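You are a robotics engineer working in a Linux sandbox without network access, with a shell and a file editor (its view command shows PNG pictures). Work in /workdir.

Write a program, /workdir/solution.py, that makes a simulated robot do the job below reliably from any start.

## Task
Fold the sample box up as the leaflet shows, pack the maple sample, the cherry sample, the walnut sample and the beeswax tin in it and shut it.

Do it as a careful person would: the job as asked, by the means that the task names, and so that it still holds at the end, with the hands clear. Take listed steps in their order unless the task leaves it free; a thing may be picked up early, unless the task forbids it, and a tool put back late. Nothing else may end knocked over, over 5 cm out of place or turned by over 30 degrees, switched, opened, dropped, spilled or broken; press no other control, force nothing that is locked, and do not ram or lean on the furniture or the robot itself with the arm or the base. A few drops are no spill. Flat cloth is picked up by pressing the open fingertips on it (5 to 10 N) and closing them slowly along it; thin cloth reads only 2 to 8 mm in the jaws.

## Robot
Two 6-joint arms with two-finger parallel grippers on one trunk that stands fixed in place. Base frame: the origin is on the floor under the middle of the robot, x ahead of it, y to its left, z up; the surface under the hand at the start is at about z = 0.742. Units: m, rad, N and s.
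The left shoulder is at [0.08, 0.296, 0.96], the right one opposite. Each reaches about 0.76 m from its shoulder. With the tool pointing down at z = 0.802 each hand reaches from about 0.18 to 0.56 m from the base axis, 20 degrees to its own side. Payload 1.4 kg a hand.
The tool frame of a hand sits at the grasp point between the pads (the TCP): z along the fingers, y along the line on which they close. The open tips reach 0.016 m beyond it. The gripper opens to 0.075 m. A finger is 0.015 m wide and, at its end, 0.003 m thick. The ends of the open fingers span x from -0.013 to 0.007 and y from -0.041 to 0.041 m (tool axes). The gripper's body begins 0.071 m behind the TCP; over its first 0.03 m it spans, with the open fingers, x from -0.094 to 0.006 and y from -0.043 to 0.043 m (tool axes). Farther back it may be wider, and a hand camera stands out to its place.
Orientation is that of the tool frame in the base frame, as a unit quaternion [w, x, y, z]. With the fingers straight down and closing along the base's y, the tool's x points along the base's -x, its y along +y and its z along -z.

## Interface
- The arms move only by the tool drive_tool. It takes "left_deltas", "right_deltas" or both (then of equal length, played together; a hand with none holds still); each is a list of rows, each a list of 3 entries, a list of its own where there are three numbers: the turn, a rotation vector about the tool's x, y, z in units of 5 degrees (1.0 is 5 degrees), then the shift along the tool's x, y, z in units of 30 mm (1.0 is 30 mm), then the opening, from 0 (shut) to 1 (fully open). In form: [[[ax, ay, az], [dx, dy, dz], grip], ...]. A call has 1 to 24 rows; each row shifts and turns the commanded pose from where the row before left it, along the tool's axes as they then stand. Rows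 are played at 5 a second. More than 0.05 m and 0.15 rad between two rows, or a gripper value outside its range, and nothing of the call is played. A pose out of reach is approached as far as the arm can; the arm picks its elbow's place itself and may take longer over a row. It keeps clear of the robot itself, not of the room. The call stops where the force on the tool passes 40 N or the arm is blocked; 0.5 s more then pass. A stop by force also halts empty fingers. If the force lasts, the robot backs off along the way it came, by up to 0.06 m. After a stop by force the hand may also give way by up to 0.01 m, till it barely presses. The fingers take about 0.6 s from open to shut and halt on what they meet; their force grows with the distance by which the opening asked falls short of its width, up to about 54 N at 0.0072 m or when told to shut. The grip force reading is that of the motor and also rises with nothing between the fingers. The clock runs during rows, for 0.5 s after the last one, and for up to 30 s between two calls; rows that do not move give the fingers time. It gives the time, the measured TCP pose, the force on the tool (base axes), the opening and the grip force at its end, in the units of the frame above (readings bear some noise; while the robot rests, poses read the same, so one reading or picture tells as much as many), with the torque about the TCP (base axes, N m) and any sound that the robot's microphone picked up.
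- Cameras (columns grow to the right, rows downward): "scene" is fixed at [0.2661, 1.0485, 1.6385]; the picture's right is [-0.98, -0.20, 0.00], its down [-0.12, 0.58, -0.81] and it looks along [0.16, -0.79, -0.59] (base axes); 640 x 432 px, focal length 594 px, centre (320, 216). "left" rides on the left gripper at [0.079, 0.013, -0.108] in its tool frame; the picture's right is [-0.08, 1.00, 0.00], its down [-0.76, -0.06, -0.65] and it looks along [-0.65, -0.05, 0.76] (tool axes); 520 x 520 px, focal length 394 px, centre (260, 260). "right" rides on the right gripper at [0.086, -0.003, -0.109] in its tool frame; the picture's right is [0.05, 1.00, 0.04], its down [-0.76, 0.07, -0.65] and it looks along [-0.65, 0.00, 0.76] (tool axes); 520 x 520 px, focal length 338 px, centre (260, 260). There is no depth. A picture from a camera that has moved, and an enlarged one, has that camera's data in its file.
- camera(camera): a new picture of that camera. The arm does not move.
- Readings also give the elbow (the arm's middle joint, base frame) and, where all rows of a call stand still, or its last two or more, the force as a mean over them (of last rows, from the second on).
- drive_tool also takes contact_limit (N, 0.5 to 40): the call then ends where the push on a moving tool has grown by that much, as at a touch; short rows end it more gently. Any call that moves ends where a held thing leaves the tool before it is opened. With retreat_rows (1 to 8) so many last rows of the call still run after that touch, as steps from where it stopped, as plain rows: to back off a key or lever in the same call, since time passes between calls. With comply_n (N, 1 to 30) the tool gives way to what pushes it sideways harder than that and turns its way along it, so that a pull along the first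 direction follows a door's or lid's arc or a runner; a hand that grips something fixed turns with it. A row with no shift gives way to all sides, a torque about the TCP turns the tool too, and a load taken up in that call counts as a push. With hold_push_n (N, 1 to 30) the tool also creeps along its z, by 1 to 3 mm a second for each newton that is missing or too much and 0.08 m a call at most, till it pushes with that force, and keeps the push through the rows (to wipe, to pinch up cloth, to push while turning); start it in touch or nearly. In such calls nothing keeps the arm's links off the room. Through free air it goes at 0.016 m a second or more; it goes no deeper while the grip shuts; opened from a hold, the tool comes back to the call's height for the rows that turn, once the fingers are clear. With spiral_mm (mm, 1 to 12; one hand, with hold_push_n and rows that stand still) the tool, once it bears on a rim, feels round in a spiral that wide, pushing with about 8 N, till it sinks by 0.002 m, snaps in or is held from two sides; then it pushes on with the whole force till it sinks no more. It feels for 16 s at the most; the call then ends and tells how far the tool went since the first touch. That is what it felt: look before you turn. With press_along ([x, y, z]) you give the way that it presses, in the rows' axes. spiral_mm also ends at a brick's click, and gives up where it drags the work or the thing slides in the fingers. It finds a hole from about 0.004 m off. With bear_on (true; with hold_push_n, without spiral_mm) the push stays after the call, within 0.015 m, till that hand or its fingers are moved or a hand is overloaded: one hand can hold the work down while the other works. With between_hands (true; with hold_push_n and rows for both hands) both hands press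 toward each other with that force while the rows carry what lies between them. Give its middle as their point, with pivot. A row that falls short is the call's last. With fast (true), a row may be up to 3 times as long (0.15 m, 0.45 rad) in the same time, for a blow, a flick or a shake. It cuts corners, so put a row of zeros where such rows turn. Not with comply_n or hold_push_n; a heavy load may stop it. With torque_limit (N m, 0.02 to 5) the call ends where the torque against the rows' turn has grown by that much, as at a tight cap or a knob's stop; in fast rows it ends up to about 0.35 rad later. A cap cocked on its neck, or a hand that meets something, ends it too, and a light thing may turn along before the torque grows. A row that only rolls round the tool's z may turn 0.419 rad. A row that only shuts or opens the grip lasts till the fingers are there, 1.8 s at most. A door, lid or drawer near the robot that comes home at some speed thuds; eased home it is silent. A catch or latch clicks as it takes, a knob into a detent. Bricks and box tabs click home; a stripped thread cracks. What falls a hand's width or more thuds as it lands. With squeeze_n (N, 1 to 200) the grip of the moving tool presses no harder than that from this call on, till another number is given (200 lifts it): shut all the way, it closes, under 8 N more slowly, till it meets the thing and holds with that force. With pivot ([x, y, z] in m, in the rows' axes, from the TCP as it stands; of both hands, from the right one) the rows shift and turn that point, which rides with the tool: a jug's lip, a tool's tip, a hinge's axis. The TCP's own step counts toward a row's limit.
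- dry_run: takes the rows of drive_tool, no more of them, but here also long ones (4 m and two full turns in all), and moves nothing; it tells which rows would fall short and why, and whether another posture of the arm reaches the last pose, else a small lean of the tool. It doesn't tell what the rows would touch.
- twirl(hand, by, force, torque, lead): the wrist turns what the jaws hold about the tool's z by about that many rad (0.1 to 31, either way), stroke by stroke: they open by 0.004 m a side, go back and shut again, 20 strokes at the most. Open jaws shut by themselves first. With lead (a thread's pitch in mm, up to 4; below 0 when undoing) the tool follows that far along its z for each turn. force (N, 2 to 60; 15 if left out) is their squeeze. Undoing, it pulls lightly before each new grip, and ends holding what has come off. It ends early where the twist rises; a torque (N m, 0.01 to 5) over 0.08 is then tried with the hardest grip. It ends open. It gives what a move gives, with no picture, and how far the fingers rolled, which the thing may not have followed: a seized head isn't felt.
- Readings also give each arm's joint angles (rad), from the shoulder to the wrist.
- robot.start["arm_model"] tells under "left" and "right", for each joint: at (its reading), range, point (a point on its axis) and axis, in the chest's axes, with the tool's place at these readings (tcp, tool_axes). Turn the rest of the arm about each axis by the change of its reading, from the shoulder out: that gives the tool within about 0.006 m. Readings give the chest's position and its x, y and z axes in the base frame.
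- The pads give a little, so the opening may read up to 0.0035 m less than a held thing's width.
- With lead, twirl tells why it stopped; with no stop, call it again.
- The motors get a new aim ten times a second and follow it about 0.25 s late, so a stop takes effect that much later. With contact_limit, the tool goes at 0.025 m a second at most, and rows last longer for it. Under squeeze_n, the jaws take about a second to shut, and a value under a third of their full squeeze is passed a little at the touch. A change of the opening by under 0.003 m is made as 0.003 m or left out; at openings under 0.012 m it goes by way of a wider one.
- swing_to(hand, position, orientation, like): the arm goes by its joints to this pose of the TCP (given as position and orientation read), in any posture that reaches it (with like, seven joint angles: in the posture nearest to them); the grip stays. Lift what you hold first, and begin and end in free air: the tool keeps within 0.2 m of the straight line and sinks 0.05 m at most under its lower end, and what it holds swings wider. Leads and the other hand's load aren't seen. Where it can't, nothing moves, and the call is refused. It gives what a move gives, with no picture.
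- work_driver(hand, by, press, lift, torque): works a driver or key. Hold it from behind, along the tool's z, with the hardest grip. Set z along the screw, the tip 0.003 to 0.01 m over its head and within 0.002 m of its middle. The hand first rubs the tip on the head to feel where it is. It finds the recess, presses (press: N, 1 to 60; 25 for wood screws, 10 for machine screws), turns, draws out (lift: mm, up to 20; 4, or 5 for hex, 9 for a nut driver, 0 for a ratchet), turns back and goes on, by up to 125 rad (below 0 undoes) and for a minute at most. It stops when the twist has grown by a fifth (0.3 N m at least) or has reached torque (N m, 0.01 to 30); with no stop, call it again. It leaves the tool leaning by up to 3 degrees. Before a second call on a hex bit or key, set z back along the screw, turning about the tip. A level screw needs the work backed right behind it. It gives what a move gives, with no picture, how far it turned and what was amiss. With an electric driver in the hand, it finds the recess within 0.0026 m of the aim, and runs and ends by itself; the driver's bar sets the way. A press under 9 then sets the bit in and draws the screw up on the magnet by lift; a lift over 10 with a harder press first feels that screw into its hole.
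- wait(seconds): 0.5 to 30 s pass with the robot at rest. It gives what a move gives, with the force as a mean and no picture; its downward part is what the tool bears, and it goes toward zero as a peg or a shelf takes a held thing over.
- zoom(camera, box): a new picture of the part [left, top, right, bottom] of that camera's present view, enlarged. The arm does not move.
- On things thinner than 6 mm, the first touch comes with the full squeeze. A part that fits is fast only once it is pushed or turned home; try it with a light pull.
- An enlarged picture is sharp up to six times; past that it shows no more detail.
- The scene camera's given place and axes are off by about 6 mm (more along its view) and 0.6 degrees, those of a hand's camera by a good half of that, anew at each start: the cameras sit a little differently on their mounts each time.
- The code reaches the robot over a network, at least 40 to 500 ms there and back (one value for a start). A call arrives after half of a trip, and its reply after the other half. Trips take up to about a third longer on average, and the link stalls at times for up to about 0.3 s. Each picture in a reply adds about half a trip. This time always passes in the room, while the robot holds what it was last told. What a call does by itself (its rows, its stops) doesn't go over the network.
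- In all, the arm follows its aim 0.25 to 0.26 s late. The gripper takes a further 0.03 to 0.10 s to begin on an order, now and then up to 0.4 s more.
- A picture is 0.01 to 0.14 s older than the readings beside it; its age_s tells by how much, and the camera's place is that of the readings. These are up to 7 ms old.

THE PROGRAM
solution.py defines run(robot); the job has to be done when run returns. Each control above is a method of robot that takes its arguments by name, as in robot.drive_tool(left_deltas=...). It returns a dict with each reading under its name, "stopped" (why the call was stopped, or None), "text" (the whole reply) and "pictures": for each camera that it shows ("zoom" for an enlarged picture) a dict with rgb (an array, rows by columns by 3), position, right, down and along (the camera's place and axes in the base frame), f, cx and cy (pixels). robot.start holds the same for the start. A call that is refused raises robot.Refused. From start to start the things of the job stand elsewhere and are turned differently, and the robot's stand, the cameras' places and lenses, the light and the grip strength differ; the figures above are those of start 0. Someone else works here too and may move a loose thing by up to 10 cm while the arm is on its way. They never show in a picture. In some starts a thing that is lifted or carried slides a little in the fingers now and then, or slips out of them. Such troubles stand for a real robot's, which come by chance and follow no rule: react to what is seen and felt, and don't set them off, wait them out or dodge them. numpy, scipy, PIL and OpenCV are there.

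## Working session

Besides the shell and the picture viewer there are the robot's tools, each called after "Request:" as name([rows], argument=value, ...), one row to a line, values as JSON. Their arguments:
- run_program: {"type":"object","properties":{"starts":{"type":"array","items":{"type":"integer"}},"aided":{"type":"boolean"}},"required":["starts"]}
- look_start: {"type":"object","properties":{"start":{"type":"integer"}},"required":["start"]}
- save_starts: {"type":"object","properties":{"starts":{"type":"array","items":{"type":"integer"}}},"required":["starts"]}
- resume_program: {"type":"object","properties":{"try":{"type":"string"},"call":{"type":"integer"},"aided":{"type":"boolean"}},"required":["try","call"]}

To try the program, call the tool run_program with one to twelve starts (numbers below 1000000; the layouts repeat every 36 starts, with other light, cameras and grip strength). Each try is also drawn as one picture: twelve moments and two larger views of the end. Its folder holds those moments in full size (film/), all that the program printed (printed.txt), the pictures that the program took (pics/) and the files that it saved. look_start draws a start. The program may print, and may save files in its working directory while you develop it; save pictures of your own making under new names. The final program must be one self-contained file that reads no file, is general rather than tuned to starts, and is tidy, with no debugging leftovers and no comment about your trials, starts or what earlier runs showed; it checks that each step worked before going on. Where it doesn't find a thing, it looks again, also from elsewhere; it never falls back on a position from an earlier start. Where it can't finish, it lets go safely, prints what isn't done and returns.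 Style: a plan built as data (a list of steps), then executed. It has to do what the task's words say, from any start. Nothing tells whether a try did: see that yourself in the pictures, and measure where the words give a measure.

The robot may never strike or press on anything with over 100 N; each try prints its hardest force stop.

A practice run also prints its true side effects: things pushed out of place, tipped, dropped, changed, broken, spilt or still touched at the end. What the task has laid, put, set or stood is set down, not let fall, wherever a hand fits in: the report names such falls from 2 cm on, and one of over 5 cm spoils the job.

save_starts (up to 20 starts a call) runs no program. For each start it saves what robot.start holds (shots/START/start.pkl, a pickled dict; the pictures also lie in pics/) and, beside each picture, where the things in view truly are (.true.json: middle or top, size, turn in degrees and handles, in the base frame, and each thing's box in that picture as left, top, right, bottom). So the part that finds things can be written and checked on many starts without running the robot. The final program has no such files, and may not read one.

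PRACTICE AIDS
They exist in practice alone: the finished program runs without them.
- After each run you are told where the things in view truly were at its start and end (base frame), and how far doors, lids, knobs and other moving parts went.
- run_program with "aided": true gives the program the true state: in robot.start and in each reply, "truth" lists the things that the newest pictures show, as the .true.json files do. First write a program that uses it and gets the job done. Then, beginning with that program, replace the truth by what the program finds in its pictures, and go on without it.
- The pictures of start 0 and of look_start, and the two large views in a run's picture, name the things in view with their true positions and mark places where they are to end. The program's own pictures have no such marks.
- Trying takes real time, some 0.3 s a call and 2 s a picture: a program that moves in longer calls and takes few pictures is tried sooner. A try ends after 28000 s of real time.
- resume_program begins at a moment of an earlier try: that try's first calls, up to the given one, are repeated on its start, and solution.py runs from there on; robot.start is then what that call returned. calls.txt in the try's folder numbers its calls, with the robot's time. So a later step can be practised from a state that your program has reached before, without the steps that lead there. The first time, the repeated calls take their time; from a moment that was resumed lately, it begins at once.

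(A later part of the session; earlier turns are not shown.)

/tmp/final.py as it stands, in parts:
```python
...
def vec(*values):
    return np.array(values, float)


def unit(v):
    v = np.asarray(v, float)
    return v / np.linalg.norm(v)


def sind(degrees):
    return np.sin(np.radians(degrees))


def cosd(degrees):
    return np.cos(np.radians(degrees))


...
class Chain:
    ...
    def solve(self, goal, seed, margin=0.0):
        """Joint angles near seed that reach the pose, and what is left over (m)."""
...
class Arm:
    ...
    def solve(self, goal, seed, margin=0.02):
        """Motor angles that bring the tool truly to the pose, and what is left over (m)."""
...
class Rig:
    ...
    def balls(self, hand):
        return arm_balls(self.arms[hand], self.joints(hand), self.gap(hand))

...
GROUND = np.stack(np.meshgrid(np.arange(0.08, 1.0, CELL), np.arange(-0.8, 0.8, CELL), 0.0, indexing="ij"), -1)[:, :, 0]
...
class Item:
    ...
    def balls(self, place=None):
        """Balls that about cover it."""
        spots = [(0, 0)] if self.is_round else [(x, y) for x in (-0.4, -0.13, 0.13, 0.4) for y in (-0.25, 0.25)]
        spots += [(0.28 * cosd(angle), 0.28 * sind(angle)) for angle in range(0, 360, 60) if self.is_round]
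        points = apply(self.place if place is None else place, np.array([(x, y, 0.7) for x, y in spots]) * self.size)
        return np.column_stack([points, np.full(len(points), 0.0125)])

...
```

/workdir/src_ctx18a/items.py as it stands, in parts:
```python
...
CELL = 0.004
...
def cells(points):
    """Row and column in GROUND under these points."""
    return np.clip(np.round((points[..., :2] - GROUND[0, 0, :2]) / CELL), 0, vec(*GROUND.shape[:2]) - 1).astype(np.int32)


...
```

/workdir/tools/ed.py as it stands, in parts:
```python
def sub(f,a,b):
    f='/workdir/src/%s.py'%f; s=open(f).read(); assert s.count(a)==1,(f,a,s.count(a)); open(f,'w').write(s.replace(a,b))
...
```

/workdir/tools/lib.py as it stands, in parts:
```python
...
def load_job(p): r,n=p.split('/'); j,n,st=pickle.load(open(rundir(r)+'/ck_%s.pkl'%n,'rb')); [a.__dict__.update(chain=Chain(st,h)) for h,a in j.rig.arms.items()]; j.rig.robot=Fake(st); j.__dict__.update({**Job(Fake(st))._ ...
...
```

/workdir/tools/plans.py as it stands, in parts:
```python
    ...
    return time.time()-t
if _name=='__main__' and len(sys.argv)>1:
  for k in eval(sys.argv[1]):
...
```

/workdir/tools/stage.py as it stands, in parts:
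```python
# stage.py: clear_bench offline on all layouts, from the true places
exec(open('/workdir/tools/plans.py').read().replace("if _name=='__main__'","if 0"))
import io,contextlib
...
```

```bash
cd /workdir && sed -n 95,165p src/items.py; cat src/survey.py | sed -n 1,158p; python3 - <<'EOF'
import json,glob
for f in glob.glob('/workdir/shots/26/pics/*.true.json')+glob.glob('/workdir/shots/26/*.true.json'):
    d=json.load(open(f))
    print(f, [ (t['name'],t.get('centre'),t.get('size'),t.get('yaw')) for t in (d if isinstance(d,list) else d.get('things',d)) if 'sample box' not in t['name']])
EOF
```

```text
                 for side in (1, -1) for run in np.linspace(-0.42, 0.42, count)]
        return map(np.array, zip(*marks))

    def fit(self, view):
        """Fits place and size to the edges in a picture, and notes how well that went and the top's colour against the table's."""
        marks, out = self.rim()
        eye = apply(inverse(self.place), view.place[:3, 3])
        facing = (np.sum((eye - marks * self.size) * out, axis=1) > 0.15 * eye[2]) & (not self.is_round)
        marks, out = np.vstack([marks, marks[facing] - EZ]), np.vstack([out, out[facing]])

        def placed(step):
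            return nudged(self.place, vec(step[0], step[1], 0, 0, 0, step[2] / 0.04)), self.usual * (1 + step[3] / 0.04)

        def contrast(step, widths):
            place, size = placed(step)
            pixels = view.pixels(apply(place, (marks * size)[:, None] + out[:, None] * np.outer((1, -1), widths).reshape(-1, 1)))
            outer, inner = np.split(sample(view.smooth, pixels), 2, axis=1)
            change = np.linalg.norm((outer - inner) / (outer + inner + 20), axis=2)
            return np.tanh(change / 0.2).mean(axis=1)[view.shows(pixels).all(axis=1)]

        def climbed(step):
            for width in (0.003, 0.0015, 0.0007, 0.0003):
                moves = [vec(*move) * width for move in itertools.product((0, -1, 1), repeat=4) if np.count_nonzero(move) < 3]
                for _ in range(6):
                    options = [step + move for move in moves if abs(step[3] + move[3]) < 0.006 and not (self.is_round and move[2])]
                    best = int(np.argmax([contrast(option, (0.0008, 0.001 + width, 0.001 + 2 * width)).sum() for option in options]))
                    step = options[best]
                    if best == 0:
                        break
            return step

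        step, parallax = climbed(np.zeros(4)), vec(*eye[:2], 0, 0) * self.size[2] / eye[2]
        for _ in range(3):
            step = max(step, climbed(step - parallax), climbed(step + parallax), key=lambda step: contrast(step, (0.001, 0.002)).sum())
            self.quality = np.sum(contrast(step, (0.002,)) > 0.3) / len(marks)
            if self.quality > 0.9:
                break
        self.place, self.size = placed(step)
        top, around = (np.median(sample(view.smooth, view.pixels(apply(self.place, marks * self.size + out * run))), axis=0)
                       for run in (-0.007, 0.02))
        self.colour = top / (around + 5)


def spot_items(view, level):
    """The samples and tins that a picture shows lying on the table."""
    pixels = view.pixels(GROUND + (level + 0.012) * EZ)
    shown, warmth = view.shows(pixels), sample(view.warmth, pixels)
    shown &= np.linalg.norm(GROUND[..., :2] - view.place[:2, 3], axis=-1) < 2 * (view.place[2, 3] - level)
    warm, cold = (np.float32(shown * np.clip(share, 0, 1)) for share in ((warmth + 0.07) / 0.07, (-0.03 - warmth) / 0.05))
    offsets = np.stack(np.meshgrid(*[np.arange(-22, 23) * CELL] * 2, indexing="ij"), -1)
    found = []
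    for is_round, headings in ((False, range(0, 180, 10)), (True, (0,))):
        scores = []
        for heading in headings:
            beyond = (np.linalg.norm(offsets, axis=-1) - 0.025 if is_round else
                      np.max(np.abs(offsets @ turn(EZ, heading)[:2, :2]) - (0.05, 0.02), axis=-1))
            inside, ring = (cv2.filter2D(values, -1, np.float32(kernel / kernel.sum())) for values, kernel in
                            ((warm, beyond < -0.003), (cold, np.abs(beyond - 0.013) < 0.008)))
            scores.append(np.where(inside > 0.8, 2 * inside + ring - 2, 0))
        best, heading = np.max(scores, axis=0), np.argmax(scores, axis=0)
        while best.max() > 0.55:
            at = np.unravel_index(best.argmax(), best.shape)
            item = Item(is_round, pose(turn(EZ, headings[heading[at]]), GROUND[at] + level * EZ))
            item.fit(view)
            best[np.linalg.norm(GROUND - GROUND[at], axis=-1) < 0.035] = 0
            yellow = item.colour[1] > 1.5 * item.colour[2]
            if item.quality > 0.7 and (yellow or not is_round) and all(
                    other.block().clearance(item.balls()) > -0.012 for other in found):
                item.quality -= np.linalg.norm(view.place[:3, 3] - item.place[:3, 3]) / view.f * 100
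                found.append(item)
    return found

    # ------------------------------------------------------------ learning the arms' errors and the table

    def overview(self, hands, jitter=0.0):
        """Pictures of the whole table from high above."""
        views = []
        for hand in hands:
            self.set_gap(hand, 0.075)
            for q in OVERVIEW:
                self.travel(hand, q + jitter * vec(-1, 0, 0, 0, -0.5, 2))
                views.append(self.rig.look(hand))
            self.park(hand)
        return views + [self.rig.look_scene(GROUND[30:190:10, 25:380:10].reshape(-1, 3) + self.table * EZ)]

    def find_blank(self, views):
        """The rough pose of the flat blank; learns the cameras' tints from it."""
        blank, _ = match_blank(views, self.table, (0.45, 0), 0.3, range(0, 360, 4))
        around = GROUND[cv2.dilate(cells_within(apply(blank, outline_samples()[0])), disc(0.12)) > 0] + self.table * EZ
        for camera in self.rig.tints:
            own = [view for view in views if view.camera == camera]
            for view in own:
                view.balance(USUAL_TINT)
            warmth = np.concatenate([sample(view.warmth, view.pixels(around))[view.shows(view.pixels(around))] for view in own])
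            if len(warmth) > 2000 and np.ptp(np.percentile(warmth, (15, 80))) > 0.15:
                self.rig.tints[camera] = np.percentile(warmth, (15, 80))
            for view in own:
                view.balance(self.rig.tints[camera])
        ways_round = [blank, blank @ about(vec(0, 0.06, 0), turn(EZ, 180))]
        return max(ways_round, key=lambda guess: sum(match_near(view, guess)[1] for view in views))

    def survey_postures(self, hand, blank, count):
        """Postures, as unlike each other and the earlier ones as may be, from which a hand sees much of the blank."""
        arm, random = self.rig.arms[hand], np.random.default_rng(1)
        points, other = apply(blank, outline_samples()[0]), Balls(self.rig.balls(other_hand(hand)))
        view = View(self.rig.robot.start["pictures"][hand], hand)
        view.hide_solids(gripper_solids(0), 6, arm.mount)
        found = []
        for _ in range(12000):
            q = random.uniform((-0.5, -0.2, 0.35, -0.2, 0.7, -1.9), (1.4, 1.45, 2.4, 1.5, 2.4, 1.9))
            T = arm.chain.forward(q)
            if not 0.08 < T[2, 3] - self.table < 0.18 or np.linalg.norm(T[:2, 3] - points.mean(axis=0)[:2]) > 0.28:
                continue
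            seen = points[view.shows(view.pixels(points, T @ arm.mount))]
            if len(seen) > 170 and np.linalg.svd(seen - seen.mean(axis=0), compute_uv=False)[1] > 0.07 * len(seen) ** 0.5:
                balls = arm_balls(arm, q, 0)
                if (min(thing.clearance(balls) for thing in TRUNK) > 0.01
                        and min(thing.clearance(balls) for thing in self.low_things()[:1] + [self.tabletop, other]) > 0.06):
                    found.append(q)
        earlier = [arm.aim] + [view.joints for view, *_ in self.survey.sightings if view.camera == hand]
        rest, order = [], [arm.aim]
        for _ in range(min(count, len(found))):
            rest.append(found[np.argmax(cdist(found, earlier + rest, w=vec(3, 3, 2, 2, 3, 0.5)).min(axis=1))])
        while rest:
            order.append(rest.pop(np.argmin(cdist(rest, order[-1:]))))
        print('candidates', len(found)) #D
        return order[1:]

    def sight(self, views):
        """Adds pictures of the flat blank to the survey."""
        for view in views:
            blank = self.survey.blanks[-1]
            found = fit_blank(view, match_near(view, blank)[0])
            if found:
                d = difference(blank, view.place @ found[0]); print(view.camera[0], (d[:3]*1000).round(), np.degrees(d[3:]), end='; ') #D
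                self.survey.add(view, found)
            else: print('no', view.camera[0], end='; ') #D
        self.survey.solve()
        self.table = self.survey.blanks[-1][2, 3] - CARD / 2

    def tour(self, hand, count):
        self.set_gap(hand, 0)
        for q in self.survey_postures(hand, self.survey.blanks[-1], count):
            self.travel(hand, q, [floor(self.table + 0.035)])
            self.sight([self.rig.look(hand)])
        self.park(hand)

    def sight_fingertips(self, hand):
        """Adds to the survey where a hand's camera sees the fingertips, against the blank."""
        arm = self.rig.arms[hand]
        for lidward, height in ((0.05, 0.085), (0.15, 0.085), (0, 0.11), (0.1, 0.11)):
            point = apply(self.survey.blanks[-1], (0, lidward, 0))
            sight = unit(TIP - arm.mount[:3, 3])
            options = [Option(cost, [tip_at(R, point + R @ sight * height / (R @ sight)[2])])
                       for cost, R in self.leanings(hand, point) if (R @ sight)[2] < -0.4]
            self.travel(hand, self.choose(hand, options, 0.075, avoid=[self.tabletop]).postures[0], [floor(self.table + 0.035)])
            self.set_gap(hand, 0.075)
            opened = self.rig.look(hand)
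            self.set_gap(hand, 0)
            shut = self.rig.look(hand)
            tips = find_fingertips(opened, shut, arm.mount)
            if tips is not None:
                self.survey.fingertips[hand] = (opened.without_picture(), opened.gap - shut.gap, tips)
                self.sight([shut])
                return
        raise Failure(f"the {hand} camera doesn't see the fingertips")

    def map_table(self, views):
        for view in views:
            view.place = self.survey.place_of(view)
        self.tabletop = Tabletop(views, self.table, self.survey.blanks[-1])

    def look_around(self):
        """Finds the blank, learns from it where the arms and cameras truly are, and finds the things to pack."""
        views = []
        for hand in sorted(HANDS, key=lambda hand: -abs(self.rig.tool(hand)[1, 3])):
            self.park(hand)
        for jitter in (0, 0.15, 0.3):
            views += self.overview(HANDS, jitter)
            self.survey = Survey(self.rig, self.find_blank(views))
            self.sight(views)
            if len(self.survey.sightings) > 2:
                break
        else:
            raise Failure("the blank isn't found")
        self.map_table(views)
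        for hand in HANDS:
            self.sight_fingertips(hand)
            self.tour(hand, 5)
        self.carton = Carton(self.survey.blanks[-1])
        self.map_table(views)
        for jitter in (0.2, 0.35, None):
            if self.name_items(views):
                return
            if jitter:
                views += self.overview(HANDS, jitter)
        raise Failure("not all things to pack are found")

    def items_in(self, views):
        """The things that these pictures show on the table, the best seen first."""
        found = []
        for view in views:
            view.hide_solids(self.carton.solids(), 2)
            found += spot_items(view, self.table)
        distinct = []
        for item in sorted(found, key=lambda item: -item.quality):
            if self.tabletop.room(item.place[None, :3, 3]) > 0 and all(item.distance(other) > 0.035 for other in distinct):
                distinct.append(item)
        return distinct

    def name_items(self, views):
        """Tells the things to pack apart, if all of them are seen."""
        found = self.items_in(views)
        samples, tins = ([item for item in found if item.is_round == kind] for kind in (False, True))
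        if len(samples) < 3 or not tins:
            return False
        maple = max(samples[:3], key=lambda item: item.colour[1])
        walnut, cherry = sorted((item for item in samples[:3] if item is not maple), key=lambda item: item.colour[0])
        self.items = dict(zip((*SAMPLES, TIN), (maple, cherry, walnut, tins[0])))
        return True

    def recalibrate(self):
        self.survey.blanks.append(self.carton.place)
        for hand in HANDS:
            self.park(hand)
        self.sight([self.rig.look_scene(self.carton.corners())])
        for hand in HANDS:
            self.tour(hand, 7)
        self.carton.place = self.survey.blanks[-1]
/workdir/shots/26/pics/000_scene.true.json [('maple sample', [0.309, 0.48, 0.756], [0.094, 0.038, 0.017], -41.0), ('cherry sample', [0.435, 0.434, 0.756], [0.094, 0.038, 0.017], 92.0), ('walnut sample', [0.317, 0.358, 0.756], [0.094, 0.038, 0.017], -170.0), ('beeswax tin', [0.33, -0.442, 0.757], [0.052, 0.052, 0.02], -40.0)]
/workdir/shots/26/pics/000_right.true.json [('maple sample', [0.309, 0.48, 0.756], [0.094, 0.038, 0.017], -41.0), ('cherry sample', [0.435, 0.434, 0.756], [0.094, 0.038, 0.017], 92.0), ('walnut sample', [0.317, 0.358, 0.756], [0.094, 0.038, 0.017], -170.0), ('beeswax tin', [0.33, -0.442, 0.757], [0.052, 0.052, 0.02], -40.0)]
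/workdir/shots/26/pics/000_left.true.json [('maple sample', [0.309, 0.48, 0.756], [0.094, 0.038, 0.017], -41.0), ('cherry sample', [0.435, 0.434, 0.756], [0.094, 0.038, 0.017], 92.0), ('walnut sample', [0.317, 0.358, 0.756], [0.094, 0.038, 0.017], -170.0), ('beeswax tin', [0.33, -0.442, 0.757], [0.052, 0.052, 0.02], -40.0)]
```

```bash
cd /workdir && sed -n 1,62p src/items.py; cat > /tmp/t.py <<'EOF'
exec(open('/workdir/tools/plans.py').read().replace("if _name=='__main__'","if 0"))
import glob
for r in sorted(glob.glob('/workdir/runs/12[2-9]_*')+glob.glob('/workdir/runs/13*_*')):
    try: j=load_job(r.split('/')[-1]+'/m0.0')
    except Exception as e: continue
    t=j.tabletop; out=[]
    for y in (-0.15,-0.05,0.05,0.15,0.25):
        xs=np.arange(0.12,0.95,CELL); c=tuple(cells(np.array([(x,y) for x in xs])).T)
        fl=t.from_leaflet[c]; fr=t.from_rim[c]
        out.append('%3.0f-%3.0f'%(1000*xs[np.argmax(fr>0)],1000*xs[np.argmax(fl<=0.001)] if (fl<=0.001).any() else 0))
    s=int(r.split('start')[1]); print(r.split('/')[-1],s%36,*out,sep='  ')
EOF
timeout 500 python3 /tmp/t.py
```

```text
# ---------------------------------------------------------------- the table and the things on it

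CELL = 0.004
GROUND = np.stack(np.meshgrid(np.arange(0.08, 1.0, CELL), np.arange(-0.8, 0.8, CELL), 0.0, indexing="ij"), -1)[:, :, 0]
SAMPLES = ("maple sample", "cherry sample", "walnut sample")
TIN = "beeswax tin"


def disc(diameter):
    return cv2.getStructuringElement(cv2.MORPH_ELLIPSE, (int(diameter / CELL) | 1,) * 2)


def cells(points):
    """Row and column in GROUND under these points."""
    return np.clip(np.round((points[..., :2] - GROUND[0, 0, :2]) / CELL), 0, vec(*GROUND.shape[:2]) - 1).astype(np.int32)


def largest_patch(mask, least_width):
    mask = cv2.morphologyEx(mask.astype(np.uint8), cv2.MORPH_OPEN, disc(least_width))
    _, labels = cv2.connectedComponents(mask)
    return labels == 1 + np.argmax(np.bincount(labels.ravel(), minlength=2)[1:])


def cells_within(points):
    """Mask of the cells inside the convex hull of these points."""
    mask = np.zeros(GROUND.shape[:2], np.uint8)
    return cv2.fillConvexPoly(mask, cv2.convexHull(np.ascontiguousarray(cells(points)[:, ::-1])), 1)


class Tabletop:
    """A map of the table: how far each place is from its rim and from the leaflet, which is an obstacle."""

    def __init__(self, views, level, blank):
        bare, other = np.zeros((2, *GROUND.shape[:2]))
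        for view in views:
            pixels = view.pixels(GROUND + level * EZ)
            shown, cold = view.shows(pixels), sample(view.warmth, pixels) < -0.075
            bare, other = bare + (shown & cold), other + (shown & ~cold)
        card = cv2.dilate(cells_within(apply(blank, outline_samples()[0])), disc(0.02)) > 0
        table = largest_patch((bare > other) | card, 0.03) & ~card
        if not table.any():
            raise Failure("the table isn't seen")
        table = cells_within(GROUND[table])
        self.from_rim = cv2.distanceTransform(table, cv2.DIST_L2, 5) * CELL
        leaflet = largest_patch((table > 0) & ~card & (4 * bare < other), 0.05)
        self.from_leaflet = cv2.distanceTransform(np.uint8(~leaflet), cv2.DIST_L2, 5) * CELL - 0.01
        self.top = level + 0.3

    def room(self, points):
        """How far the bare table reaches round all of these points."""
        return np.min(np.minimum(self.from_rim[tuple(cells(points).T)], self.from_leaflet[tuple(cells(points).T)]))

    def clearance(self, balls):
        aside = self.from_leaflet[tuple(cells(balls).T)]
        return np.min(np.hypot(np.maximum(aside, 0), np.maximum(balls[:, 2] - self.top, 0)) - balls[:, 3])


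class Item:
    """A thing to pack: a sample or the round tin, with the pose of the middle of its underside."""

123_start40  4  212-684  208-676  204-668  200-660  200-776
123_start44  8  228-636  236-656  244-676  252-696  260-  0
123_start46  10  192-644  196-668  196-  0  200-  0  204-  0
123_start53  17  284-704  296-716  304-  0  316-  0  324-  0
125_start56  20  256-  0  252-652  252-652  248-656  248-660
125_start57  21  264-  0  256-752  252-740  248-724  248-712
125_start58  22  240-724  252-728  264-732  276-736  288-  0
125_start65  29  356-764  344-784  332-804  316-832  304-  0
126_start36  0  328-716  336-732  344-756  352-  0  360-  0
126_start57  21  264-  0  260-752  256-740  252-728  248-716
126_start58  22  240-724  252-728  264-732  276-736  288-  0
126_start65  29  356-764  344-784  328-804  316-832  304-  0
127_start59  23  188-624  192-604  192-588  196-  0  196-  0
127_start63  27  268-  0  256-704  248-692  236-684  224-672
127_start68  32  216-708  212-684  204-660  196-656  188-  0
127_start72  0  324-716  336-732  344-756  352-  0  360-  0
128_start60  24  204-608  200-588  192-568  184-  0  180-  0
128_start61  25  280-644  284-656  288-672  292-684  296-  0
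128_start63  27  268-  0  256-704  244-692  236-684  224-672
128_start68  32  216-708  212-684  204-660  196-656  188-  0
130_start62  26  200-  0  200-624  200-604  200-588  204-572
130_start69  33  272-  0  260-712  248-688  236-664  224-640
130_start70  34  304-800  304-764  308-732  308-696  308-700
130_start71  35  200-  0  192-  0  180-656  172-640  164-620
```

```bash
cd /workdir && python3 - <<'EOF'
import glob,cv2,numpy as np
fs=sorted(glob.glob('runs/130_start62/pics/0[0-3]*.png'))[:15]
print(fs)
ims=[cv2.resize(cv2.imread(f),(390,390)) for f in fs]
for im,f in zip(ims,fs): cv2.putText(im,f.split('/')[-1],(5,20),0,0.6,(0,0,255),2)
while len(ims)%4: ims.append(ims[0]*0)
cv2.imwrite('/tmp/m.png',np.vstack([np.hstack(ims[i:i+4]) for i in range(0,len(ims),4)]))
EOF
```

```text
['runs/130_start62/pics/000_left.png', 'runs/130_start62/pics/000_right.png', 'runs/130_start62/pics/000_scene.png', 'runs/130_start62/pics/007_left.png', 'runs/130_start62/pics/009_left.png', 'runs/130_start62/pics/012_left.png', 'runs/130_start62/pics/014_left.png', 'runs/130_start62/pics/016_left.png', 'runs/130_start62/pics/022_right.png', 'runs/130_start62/pics/024_right.png', 'runs/130_start62/pics/027_right.png', 'runs/130_start62/pics/029_right.png', 'runs/130_start62/pics/031_right.png', 'runs/130_start62/pics/034_zoom.png', 'runs/130_start62/pics/037_left.png']
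```

View /tmp/m.png

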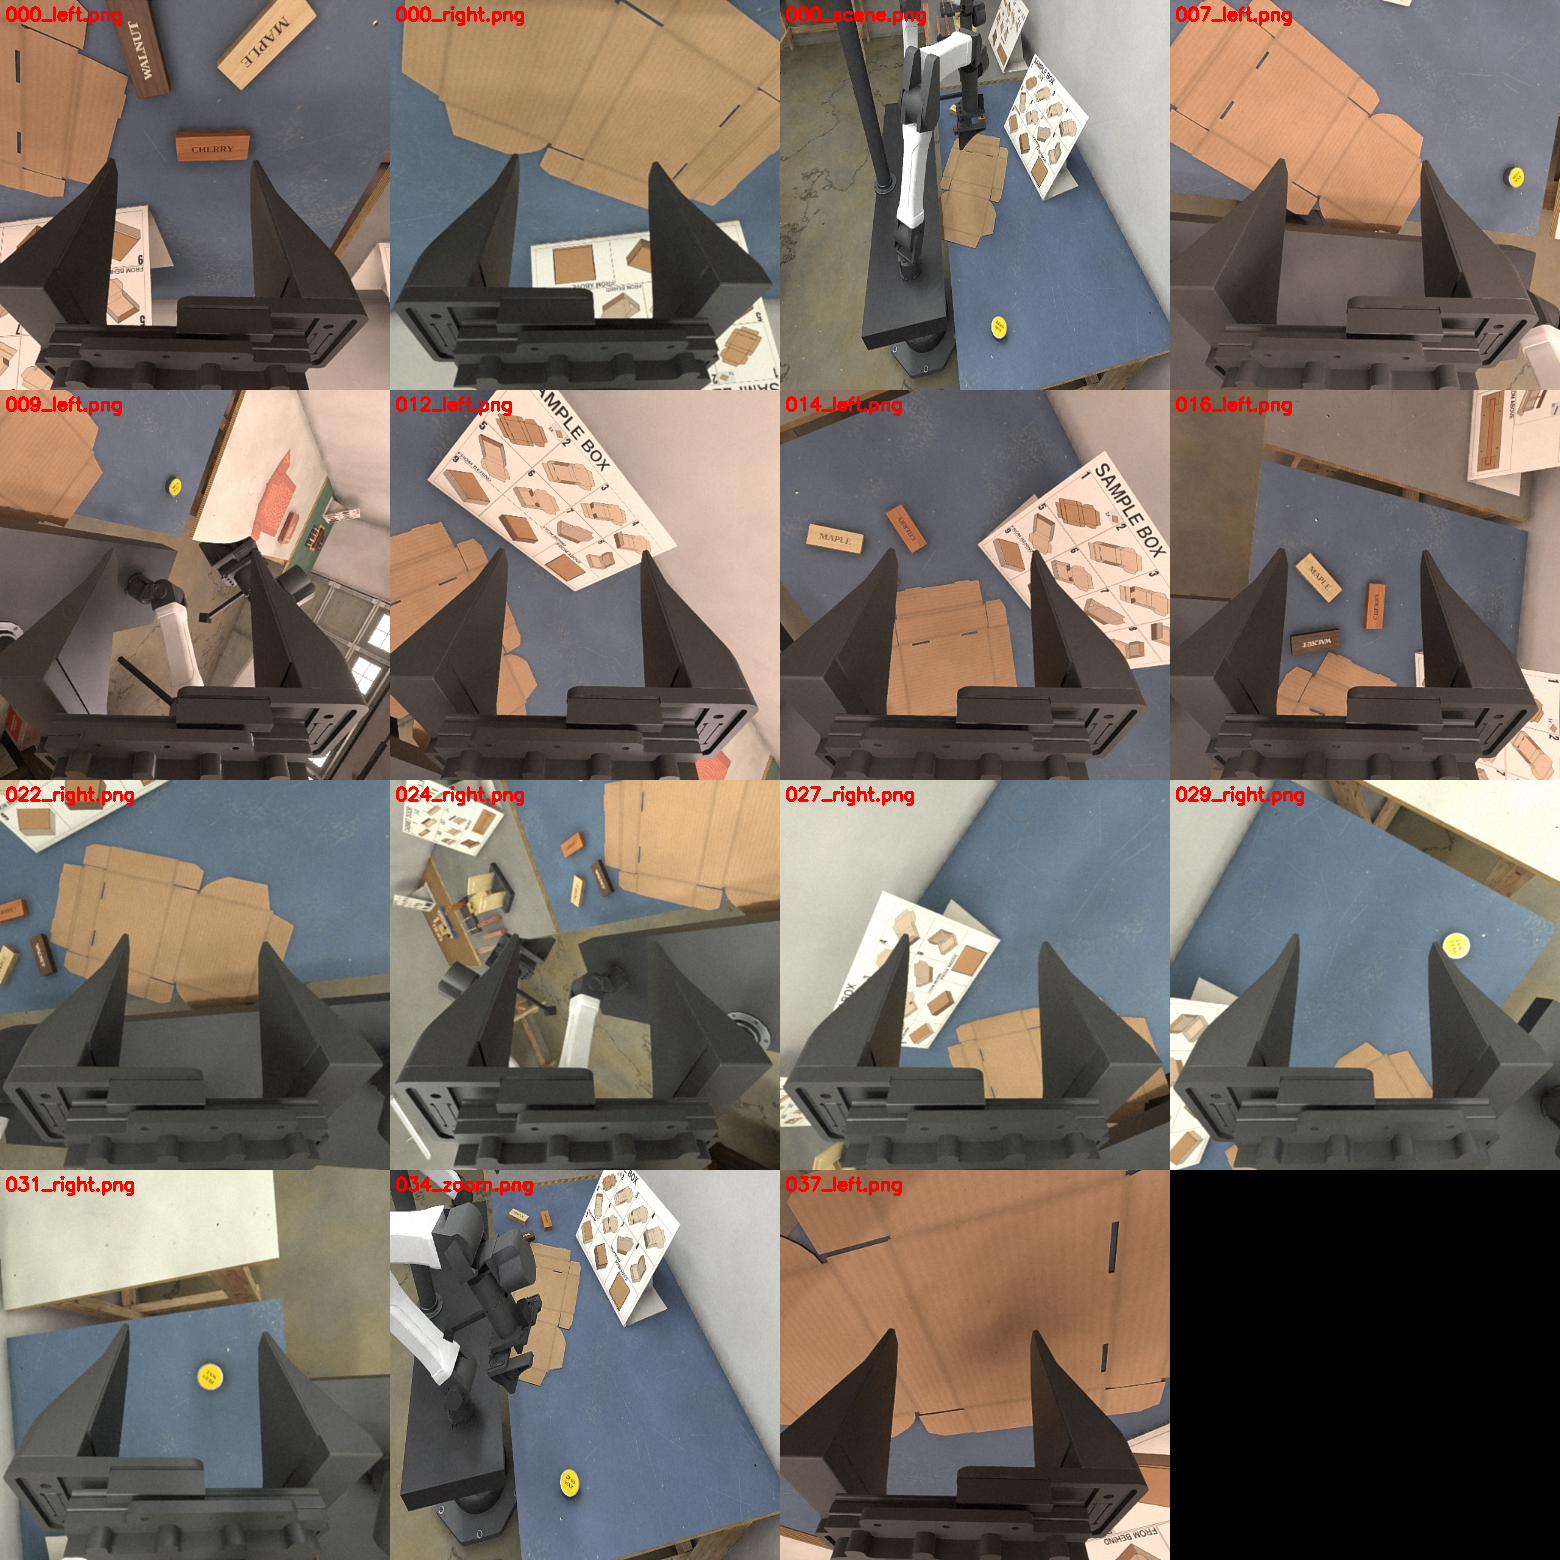

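```bash
cd /workdir && cat runs/130_start62/pics/012_left.json | head -c 600; python3 - <<'EOF'
import json,numpy as np,cv2
def ray(n,p,o):
    d=json.load(open('runs/130_start62/pics/%s.json'%n)); h,w=cv2.imread('runs/130_start62/pics/%s.png'%n).shape[:2]
    u,v=(p[0]-o[0])*w/390,(p[1]-o[1])*h/390
    r=np.array(d['along'])+np.array(d['right'])*(u-d['cx'])/d['f']+np.array(d['down'])*(v-d['cy'])/d['f']
    return np.array(d['position']),r/np.linalg.norm(r)
S=lambda p:ray('000_scene',p,(780,0)); A=lambda p:ray('012_left',p,(390,390)); B=lambda p:ray('014_left',p,(780,390)); C=lambda p:ray('027_right',p,(780,780))
def tri(rs):
    M=sum(np.eye(3)-np.outer(r,r) for o,r in rs); b=sum((np.eye(3)-np.outer(r,r))@o for o,r in rs); return np.linalg.solve(M,b)
P=dict(tl=tri([S((1035,54)),B((1105,451))]),tr=tri([S((1089,113)),A((677,545)),C((884,892))]),br=tri([S((1041,201)),A((575,591)),C((999,940))]),bl=tri([S((1005,131)),A((428,480)),B((978,544)),C((923,1050))]))
print(); 
for k,v in P.items(): print(k,v.round(3))
for a,b in (('tl','bl'),('tr','br')):
    d=P[a]-P[b]; print(np.degrees(np.arctan2(np.hypot(*d[:2]),d[2])),np.linalg.norm(d))
EOF
```

```text
{"position": [0.4194, 0.2954, 1.3543], "right": [0.6083, -0.5791, 0.5429], "down": [-0.745, -0.6526, 0.1385], "along": [0.2741, -0.4887, -0.8283], "f": 365.8, "cx": 260.0, "cy": 260.0, "age_s": 0.047}
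tl [0.684 0.36  1.008]
tr [ 0.761 -0.041  0.995]
br [ 0.61  -0.073  0.734]
bl [0.538 0.34  0.726]
27.65014965620069 0.31799161329639086
30.635310417844774 0.3031689272807787
```

```bash
cd /workdir && cat > /tmp/t.py <<'EOF'
exec(open('/workdir/tools/plans.py').read().replace("if _name=='__main__'","if 0"))
import glob,json
tiles=[]
for r in ['130_start62','130_start70','128_start60','128_start61','127_start59','130_start71','126_start65','128_start68']:
    j=load_job(r+'/m0.0'); t=j.tabletop
    pts=[]
    for k in range(0,400):
        col=t.from_leaflet[:,k]<=-0.009
        if col.any(): pts.append(GROUND[np.argmax(col),k,:2])
    pts=np.array(pts); best=None
    for a,b in itertools.combinations(pts[::6],2):
        d=unit(b-a); n=vec(d[1],-d[0]); inl=np.abs((pts-a)@n)<0.006
        if abs(n[0])>0.8 and (best is None or inl.sum()>best[0]): best=(inl.sum(),pts[inl].mean(0),d,n)
    _,o,d,n=best
    vs=[]
    for f in sorted(glob.glob('/workdir/runs/%s/pics/0[0-3]*.png'%r))[:14]:
        D=json.load(open(f[:-3]+'json')); vs.append((cv2.imread(f),D))
    # side view: scene picture with lean lines
    im,D=vs[2]; im=im.copy()
    def px(P): 
        q=P-np.array(D['position']); return (int(D['cx']+D['f']*(q@D['right'])/(q@D['along'])),int(D['cy']+D['f']*(q@D['down'])/(q@D['along'])))
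    for lean,c in ((20,(0,0,255)),(30,(0,255,0))):
        P=[vec(*(o+d*s*0.21+n*L*sind(lean)),j.table+L*cosd(lean)) for s,L in ((1,0),(1,.3),(-1,.3),(-1,0))]
        cv2.polylines(im,[np.array([px(p) for p in P])],True,c,1)
    tiles.append(cv2.resize(im,(480,324)))
while len(tiles)%3: tiles.append(tiles[0]*0)
cv2.imwrite('/tmp/m.png',np.vstack([np.hstack(tiles[i:i+3]) for i in range(0,len(tiles),3)]))
EOF
timeout 500 python3 /tmp/t.py
```

```text
(no output)
```

View /tmp/m.png

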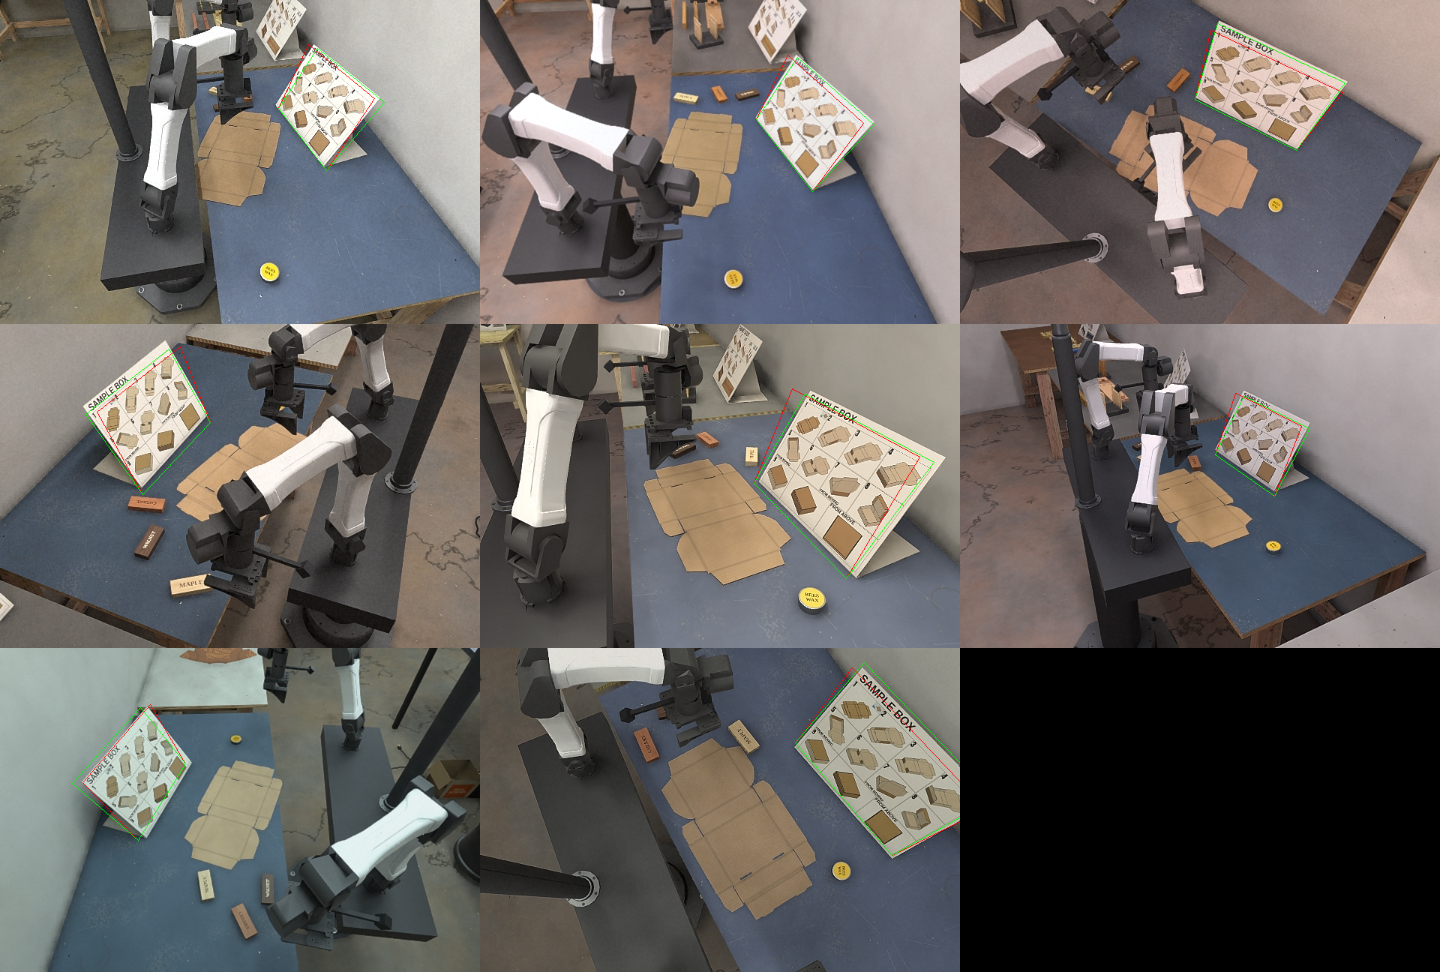

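```bash
cd /workdir && cat > /tmp/e.py <<'EOF'
exec(open('/workdir/tools/ed.py').read())
sub('items',"and from the leaflet, which is an obstacle.","and from the leaflet, an obstacle that leans back from its foot.")
sub('items',"""        self.top = level + 0.3
""","""        slopes = np.stack(np.gradient(self.from_leaflet, CELL), -1)
        facing = slopes[(np.abs(self.from_leaflet - 0.02) < 0.01) & (slopes[..., 0] < -0.8)]
        self.level, self.lean = level, -0.5 * facing.sum(axis=0) / max(1, len(facing))
""")
sub('items',"""        aside = self.from_leaflet[tuple(cells(balls).T)]
        return np.min(np.hypot(np.maximum(aside, 0), np.maximum(balls[:, 2] - self.top, 0)) - balls[:, 3])
""","""        height = balls[:, 2] - self.level
        aside = 0.89 * self.from_leaflet[tuple(cells(balls[:, :2] - np.outer(np.minimum(height, 0.28), self.lean)).T)]
        return np.min(np.hypot(np.maximum(aside, 0), np.maximum(height - 0.3, 0)) - balls[:, 3])
""")
EOF
python3 /tmp/e.py; grep -n "\.top\b" src/*.py tools/*.py; grep -n "def load_job" -A14 tools/lib.py; grep -n "def restore" -A16 src/dev.py;  ./seg 130_70 20.1 20.3 170 | head -40
```

```text
44:def load_job(p): r,n=p.split('/'); j,n,st=pickle.load(open(rundir(r)+'/ck_%s.pkl'%n,'rb')); [a.__dict__.update(chain=Chain(st,h)) for h,a in j.rig.arms.items()]; j.rig.robot=Fake(st); j.__dict__.update({**Job(Fake(st)).__dict__,**j.__dict__}); j.carton and j.carton.__dict__.update(panels=Carton(j.carton.place).panels); return j
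45-def mm(job,p): return (apply(inverse(job.carton.place),p)*1000*(job.carton.near,1,1)).round(1)
46-def dirn(job,f): return (job.carton.place[:3,:3].T@f*(job.carton.near,1,1)).round(1)
47-def explain(job,hand,poses,gap=0.0,but=(),avoid=(),fingers=6):
48-    arm=job.rig.arms[hand]; ps=job.postures(hand,poses)
49-    if ps is None: return 'out of reach'
50-    B=[arm_balls(arm,q,gap) for q in ps]; names=['table']+[n for n in job.carton.panels if n not in but]+list(job.items)
51-    low={n:min(t.clearance(b[fingers:]) for b in B) for n,t in zip(names,job.low_things(but))}; n=min(low,key=low.get)
52-    return 'lim %.1f high %.0f avoid %.0f low %s %.0f q3 %.0f'%(min(min(np.min((q-arm.chain.low)/SAFE_FROM_LOW),np.min((arm.chain.high-q)/SAFE_FROM_HIGH)) for q in ps),1000*min(t.clearance(b) for t in TRUNK+job.leaflet for b in B),1000*min([t.clearance(b) for t in avoid for b in B]+[1]),n,1000*low[n],np.degrees(min(q[2] for q in ps)))
53-def view_of(job,e):
54-    """The View of a logged hand picture."""
55-    rig=job.rig; rig.reply=e['r']; h=e['cam']
56-    for a in rig.arms.values(): a.load=np.zeros(6); a.held=np.zeros((0,4))
57-    rig.robot.camera=lambda camera: dict(pictures={h:e['pic']})
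58-    return rig.look(h)
31:def restore(spy,path,later=None):
32-    import glob
33-    job,n,start=pickle.load(open(glob.glob('/workdir/runs/'+path.replace('/','*/ck_')+'.pkl')[0],'rb'))
34-    [a.__dict__.update(chain=Chain(start,h)) for h,a in job.rig.arms.items()]; job.rig.robot=spy; job.rig.reply=spy.start if 'clock' in spy.start else job.rig.reply; spy.last=job.rig.reply; spy.start=start; spy.n=n; spy.job=job
35-    for k,v in Job(type('R',(),dict(start=start))).__dict__.items(): job.__dict__.setdefault(k,v)
36-    for a in job.rig.arms.values(): a.__dict__.setdefault('adrift',False)
37-    if isinstance(job.clasping,set): job.clasping={h:job.rig.aim(h) for h in job.clasping}
38-    if job.carton: job.carton.panels=Carton(job.carton.place).panels
39-    if job.carton and job.carton.locked: job.carton.angles.update({'wall top':84,'inner wall':95.5,'near side':89.5,'far side':89.5}); job.carton.locked|={'near side','far side'}
40-    if later:
41-        r,n=later.split(':'); spy.n=int(n); e=[e for e in pickle.load(open(glob.glob('/workdir/runs/'+r+'*/log.pkl')[0],'rb'))['log'] if e['kind']=='move' and e['n']<=int(n)][-1]
42-        job.rig.reply=spy.last=e['r']
43-        for h,a in job.rig.arms.items(): a.sent=e['sent'][h]; a.aim=e['aim'][h]; a.grip=e.get('grip',{}).get(h,min(1,e['r'][h+'_finger_gap']/.075)); a.load=e.get('load',{}).get(h,np.zeros(6))
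44-    return job
45-def run(robot):
46-    spy=Spy(robot)
47-    try: main(spy)
MOVE 20.1 pack beeswax tin call 665
 right cost 13 room 1.00 at (-104 456 6) lean 20 z (-17 30) q (-13 39 92 38 104 44) q3>60 
 seen beeswax tin [ 2. -2.2] 0.32 51.0
 took beeswax tin gap 50.4 [-0.3 0. 5.5]
 [674] stopped in row 5 (right hand): the held thing left the tool; the commanded pose is now the measured one
Trouble at the step 'pack the beeswax tin': an arm was stopped on its way.
 TROUBLE at call 675 pack>take>travel>swing>play bw=11.4 lbe=92.8 llw=93.4 ls=91 lid=2.1 lf=46.2 rbe=92 rfe=89.6 rlw=91.3 wt=83.9 tilt 0
 left cost 21 room 1.00 at (14 -70 167) lean 28 z (2 47) q (26 26 87 55 64 -27) q3>87 
 [689] watch fit 486/675 moved [-6. -1.] 0.1 err [-5. -4. -0.] tilt 0
MOVE 20.2 haul back call 689
 station miss [ 0.9 -9.4] [0.1]
MOVE 20.3 pack beeswax tin call 689
```

```bash
cd /workdir && sed -n 60,287p src/rig.py
```

```text
        """The force that a point of the tool exerts, from how far the joints trail their command."""
        arm, q = self.arms[hand], self.joints(hand)
        T, points, axes = arm.chain.frames(q)
        torques = STIFFNESS * (arm.chain.solve(arm.sent, q)[0] - q - arm.drift * DEAD_BAND)
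        levers = np.cross(axes, apply(T, point) - points)
        return np.linalg.lstsq(levers / FRICTION[:, None], torques / FRICTION, rcond=None)[0]

    def cut_short(self, hand):
        """Whether the motors' effort shows that the robot has dropped the command that was sent."""
        arm, q = self.arms[hand], self.joints(hand)
        T, J = arm.chain.jacobian(q)
        if np.linalg.norm(arm.sent[:3, 3] - T[:3, 3]) < (0.012 if arm.load.any() else 0.035):
            return False
        felt = -J.T @ np.concatenate([self.reply[hand + "_force"], self.reply[hand + "_wrist_torque"]])
        missing = STIFFNESS * (arm.chain.solve(arm.sent, q)[0] - q) - felt
        weights = np.linalg.inv(J.T * np.repeat((1.5, 0.05), 3) ** 2 @ J + np.diag(FRICTION ** 2))
        return missing @ weights @ missing > felt @ weights @ felt + 40

    def play(self, paths, tries=3, **options):
        """Plays lists of (motor angles, load, opening), aiming beyond them by what the joints give under the load."""
        rows = {hand: [] for hand in paths}
        for k in range(max(map(len, paths.values()))):
            ahead, parts = {}, 1
            for hand, path in paths.items():
                arm = self.arms[hand]
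                q, arm.load, arm.grip = path[min(k, len(path) - 1)]
                arm.drift, arm.aim = np.clip(arm.drift + (q - arm.aim) / 0.006, -1, 1), q
                ahead[hand] = arm.chain.forward(arm.beyond(q, arm.load) + arm.drift * DEAD_BAND)
                shift, angle = np.linalg.norm(difference(arm.sent, ahead[hand]).reshape(2, 3), axis=1)
                parts = max(parts, 1 + int(shift / 0.0499), 1 + int(angle / 0.1499))
            for hand, T in ahead.items():
                arm = self.arms[hand]
                for left in range(parts, 0, -1):
                    step = inverse(arm.sent) @ blend(arm.sent, T, 1 / left)
                    arm.sent = T if left == 1 else arm.sent @ step
                    rows[hand].append(([np.round(rotvec_of(step[:3, :3]) / np.radians(5), 6).tolist(),
                                        np.round(step[:3, 3] / 0.03, 6).tolist(), float(arm.grip)], arm.sent, k))
        for first in range(0, len(rows[hand]), 24):
            for hand in rows:
                options[hand + "_deltas"], sent, steps = map(list, zip(*rows[hand][first:first + 24]))
                self.arms[hand].sent = sent[-1]
            before = {hand: self.joints(hand) for hand in HANDS if hand not in paths}
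            try:
                self.reply = self.robot.drive_tool(**options)
            except self.robot.Refused:
                for hand in paths:
                    self.arms[hand].restart(self.joints(hand))
                raise Halt("a move was refused")
            self.clicks += self.reply["text"].count("click")
            if self.reply["stopped"] or "out of reach" in self.reply["text"] or any(map(self.cut_short, HANDS)):
                break
        else:
            return
        reason = self.reply["stopped"] or "".join(re.findall("out of reach.*", self.reply["text"])) or "the held thing left the tool"
        row = np.clip(int((re.findall(r"row (\d+)", reason) or [24])[0]), 1, len(steps)) - 1
        paths = {hand: path[min(steps[row], len(path) - 1):] for hand, path in paths.items()}
        for hand, path in paths.items():
            arm = self.arms[hand]
            (arm.aim, arm.load, arm.grip), arm.sent, arm.adrift = path[0], rows[hand][first + row][1], True
        if "out of reach" in reason:
            raise Halt("an arm has fallen short of its way")
        self.resume(before)
        card_slipped = "held thing" in reason and not any(len(arm.held) for arm in self.arms.values())
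        jolted = "force" in reason and all(np.linalg.norm((self.arms[hand].tool(path[0][0]) - self.tool(hand))[:3, 3]) < 0.012
                                           for hand, path in paths.items())
        if not (tries and (card_slipped or jolted)):
            raise Halt("an arm was stopped on its way")
        self.play(paths, tries - 1, **options)

    def resume(self, resting):
        """Takes up the commands after a stop, which drops them for both hands, so that a resting hand presses again."""
        self.reply, presses = self.robot.wait(seconds=1.0), {}
        for hand, arm in self.arms.items():
            if hand in resting and arm.load.any():
                presses[hand] = [(arm.aim, share * arm.load, arm.grip) for share in (0.3, 0.6, 0.8, 0.95)]
            arm.restart(resting.get(hand, self.joints(hand)))
        if presses:
            self.play(presses)

    def anchor(self, hand):
        """Makes a command that is only roughly known exact again. The hand has to be in free air."""
        arm = self.arms[hand]
        if arm.adrift and not arm.load.any():
            try:
                self.reply = self.robot.swing_to(
                    hand=hand, position=arm.sent[:3, 3].tolist(), like=self.reply[hand + "_joint angles"],
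                    orientation=np.roll(Rotation.from_matrix(arm.sent[:3, :3]).as_quat(), 1).tolist())
                arm.adrift = bool(self.reply["stopped"])
            except self.robot.Refused:
                pass
            if arm.adrift:
                arm.restart(self.joints(hand))

    def move(self, goals, speed=0.15, rest=0, **options):
        """Takes tools along straight lines through lists of goals, in step with each other."""
        goals = {hand: way if isinstance(way, list) else [way] for hand, way in goals.items()}
        paths = {hand: [(self.arms[hand].aim, self.arms[hand].load, self.arms[hand].grip)] for hand in goals}
        now = {hand: self.aim(hand) for hand in goals}
        for k in range(max(map(len, goals.values()))):
            ahead = {hand: way[k] for hand, way in goals.items() if k < len(way) and way[k] is not None}
            count = 1
            for hand, goal in ahead.items():
                step = difference(now[hand], goal.pose)
                count = max(count, goal.rows, int(np.ceil(max(
                    np.linalg.norm(step[:3]) / min(0.04, speed / 5), np.linalg.norm(step[3:]) / min(0.11, speed * 2),
                    np.linalg.norm(goal.load[:3] - paths[hand][-1][1][:3]) / 3))))
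            for hand, path in paths.items():
                q, load, grip = path[-1]
                for share in np.arange(1, count + 1) / count:
                    if hand not in ahead:
                        path.append(path[-1])
                        continue
                    goal = ahead[hand]
                    q, miss = self.arms[hand].solve(blend(now[hand], goal.pose, share), q)
                    if miss > 0.004:
                        raise Failure(f"the {hand} hand can't reach its way")
                    opening = grip if goal.opening is None else grip + (np.clip(goal.opening / 0.075, 0, 1) - grip) * share
                    path.append((q, load + (goal.load - load) * share, opening))
            now.update({hand: goal.pose for hand, goal in ahead.items()})
        self.play({hand: path[1:] + [path[-1]] * rest for hand, path in paths.items()}, **options)

    def swing(self, hand, stops):
        """Takes an arm through a list of motor angles."""
        arm, path = self.arms[hand], []
        fine = [a + (b - a) * share for a, b in zip([arm.aim] + stops, stops)
                for share in np.linspace(0, 1, 2 + int(np.abs(b - a).max() / 0.012))[1:]]
        T, q, previous = arm.sent, arm.aim, arm.aim
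        for ahead in fine:
            step = difference(T, arm.chain.forward(ahead))
            if np.linalg.norm(step[:3]) > 0.046 or np.linalg.norm(step[3:]) > 0.14 or np.abs(ahead - q).max() > 0.17:
                path.append(previous)
                T, q = arm.chain.forward(previous), previous
            previous = ahead
        self.play({hand: [(q, np.zeros(6), arm.grip) for q in path + [stops[-1]] * 3]})

    def look(self, hand):
        arm = self.arms[hand]
        picture = self.robot.camera(camera=hand)["pictures"][hand]
        view = View(picture, hand, self.tool(hand) @ arm.camera_on_tool(), self.tints[hand])
        view.joints, view.swing, view.gap = self.joints(hand), arm.drift[0], self.gap(hand)
        view.hide_solids(gripper_solids(view.gap), 6, arm.camera_on_tool())
        view.hide(self.balls(other_hand(hand)))
        view.hide(np.column_stack([apply(self.tool(hand), arm.held[:, :3]), arm.held[:, 3] + 0.003]))
        return view

    def look_scene(self, points):
        """An enlarged picture of the part of the scene that holds these points."""
        pixels = self.scene.pixels(points)
        low = np.clip(pixels.min(axis=0) - 8, 0, self.scene.size - 60)
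        high = np.clip(pixels.max(axis=0) + 8, low + 60, self.scene.size)
        reply = self.robot.zoom(camera="scene", box=[int(v) for v in (*low, *high)])
        view = View(reply["pictures"]["zoom"], "scene", self.scene.place, self.tints["scene"])
        view.hide(np.vstack([self.balls(hand) for hand in HANDS]))
        return view


FINGER_MARK = vec(0.0048, 0, 0.0165) + 0.003 * vec(-0.84, 0, -0.54)
JOINT_SCATTER = np.radians([0.06, 0.04, 0.04, 0.07, 0.1, 0.12])


class Survey:
    """Sightings of the flat blank and the fingertips, and the arms' and cameras' errors that explain them."""

    def __init__(self, rig, blank):
        self.rig = rig
        self.blanks = [blank]
        self.sightings = []
        self.fingertips = {}
        self.scene_error = np.zeros(6)

    def add(self, view, found):
        seen, covariance = found
        covariance = covariance + np.diag(vec(2, 2, 2, 8, 8, 4) * 1e-4) ** 2
        if view.camera in HANDS:
            _, points, axes = self.rig.arms[view.camera].frames(view.joints)
            R = self.blanks[-1][:3, :3]
            J = np.vstack([(np.cross(axes, self.blanks[-1][:3, 3] - points) @ R).T, (axes @ R).T]) * JOINT_SCATTER
            covariance = covariance + J @ J.T
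        self.sightings.append((view.without_picture(), len(self.blanks) - 1, seen, np.linalg.inv(np.linalg.cholesky(covariance))))

    def place_of(self, view, errors=None):
        """Where a picture was truly taken from."""
        if view.camera == "scene":
            return nudged(view.given, self.scene_error if errors is None else errors)
        arm = self.rig.arms[view.camera]
        return arm.frames(view.joints, errors, view.swing)[0] @ arm.camera_on_tool(errors)

    def misses(self, camera, errors, blanks):
        if camera == "scene":
            out = [errors / vec(0.006, 0.006, 0.012, 0.01, 0.01, 0.01)]
        else:
            arm = self.rig.arms[camera]
            out = [(errors - ERROR_USUAL) / ERROR_SPREAD]
            if camera in self.fingertips:
                view, travel, tips = self.fingertips[camera]
                marks = view.pixels(FINGER_MARK + np.outer([-0.5, 0.5], EY) * travel, arm.camera_on_tool(errors))
                thickness = (tips[3] - tips[2]) / 2
                out.append((marks - [tips[0] + thickness, tips[1] - thickness]).ravel() / 0.4)
        for view, stage, seen, weights in self.sightings:
            if view.camera == camera:
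                out.append(weights @ difference(np.eye(4), inverse(blanks[stage]) @ self.place_of(view, errors) @ seen))
        return np.concatenate(out)

    def solve(self):
        """Gauss-Newton over the blank's place and the errors of both arms and the scene camera."""
        def moved(step):
            return [nudged(blank, vec(u, v, step[0], 0, 0, angle))
                    for blank, (u, v, angle) in zip(self.blanks, step[1:ends[0]].reshape(-1, 3))]
        errors = {"scene": self.scene_error, **{hand: arm.errors for hand, arm in self.rig.arms.items()}}
        ends = np.cumsum([1 + 3 * len(self.blanks)] + [len(e) for e in errors.values()])
        for _ in range(3):
            rows, values = [], []
            for (camera, e), first, last in zip(errors.items(), ends, ends[1:]):
                value = self.misses(camera, e, self.blanks)
                J = np.zeros((len(value), ends[-1]))
                J[:, :ends[0]] = np.array([self.misses(camera, e, moved(d)) - value for d in 1e-6 * np.eye(ends[0])]).T
                J[:, first:last] = np.array([self.misses(camera, e + d, self.blanks) - value
                                             for d in 1e-6 * np.eye(len(e))]).T
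                trust = (1 + (value / 4) ** 2) ** -0.5
                rows.append(J * 1e6 * trust[:, None])
                values.append(value * trust)
            step = -np.linalg.lstsq(np.vstack(rows), np.concatenate(values), rcond=None)[0]
            self.blanks = moved(step)
            for e, first, last in zip(errors.values(), ends, ends[1:]):
                e += step[first:last]
            if np.abs(step).max() < 2e-3:
                break
        self.rig.scene.place = nudged(self.rig.scene.given, self.scene_error)
```

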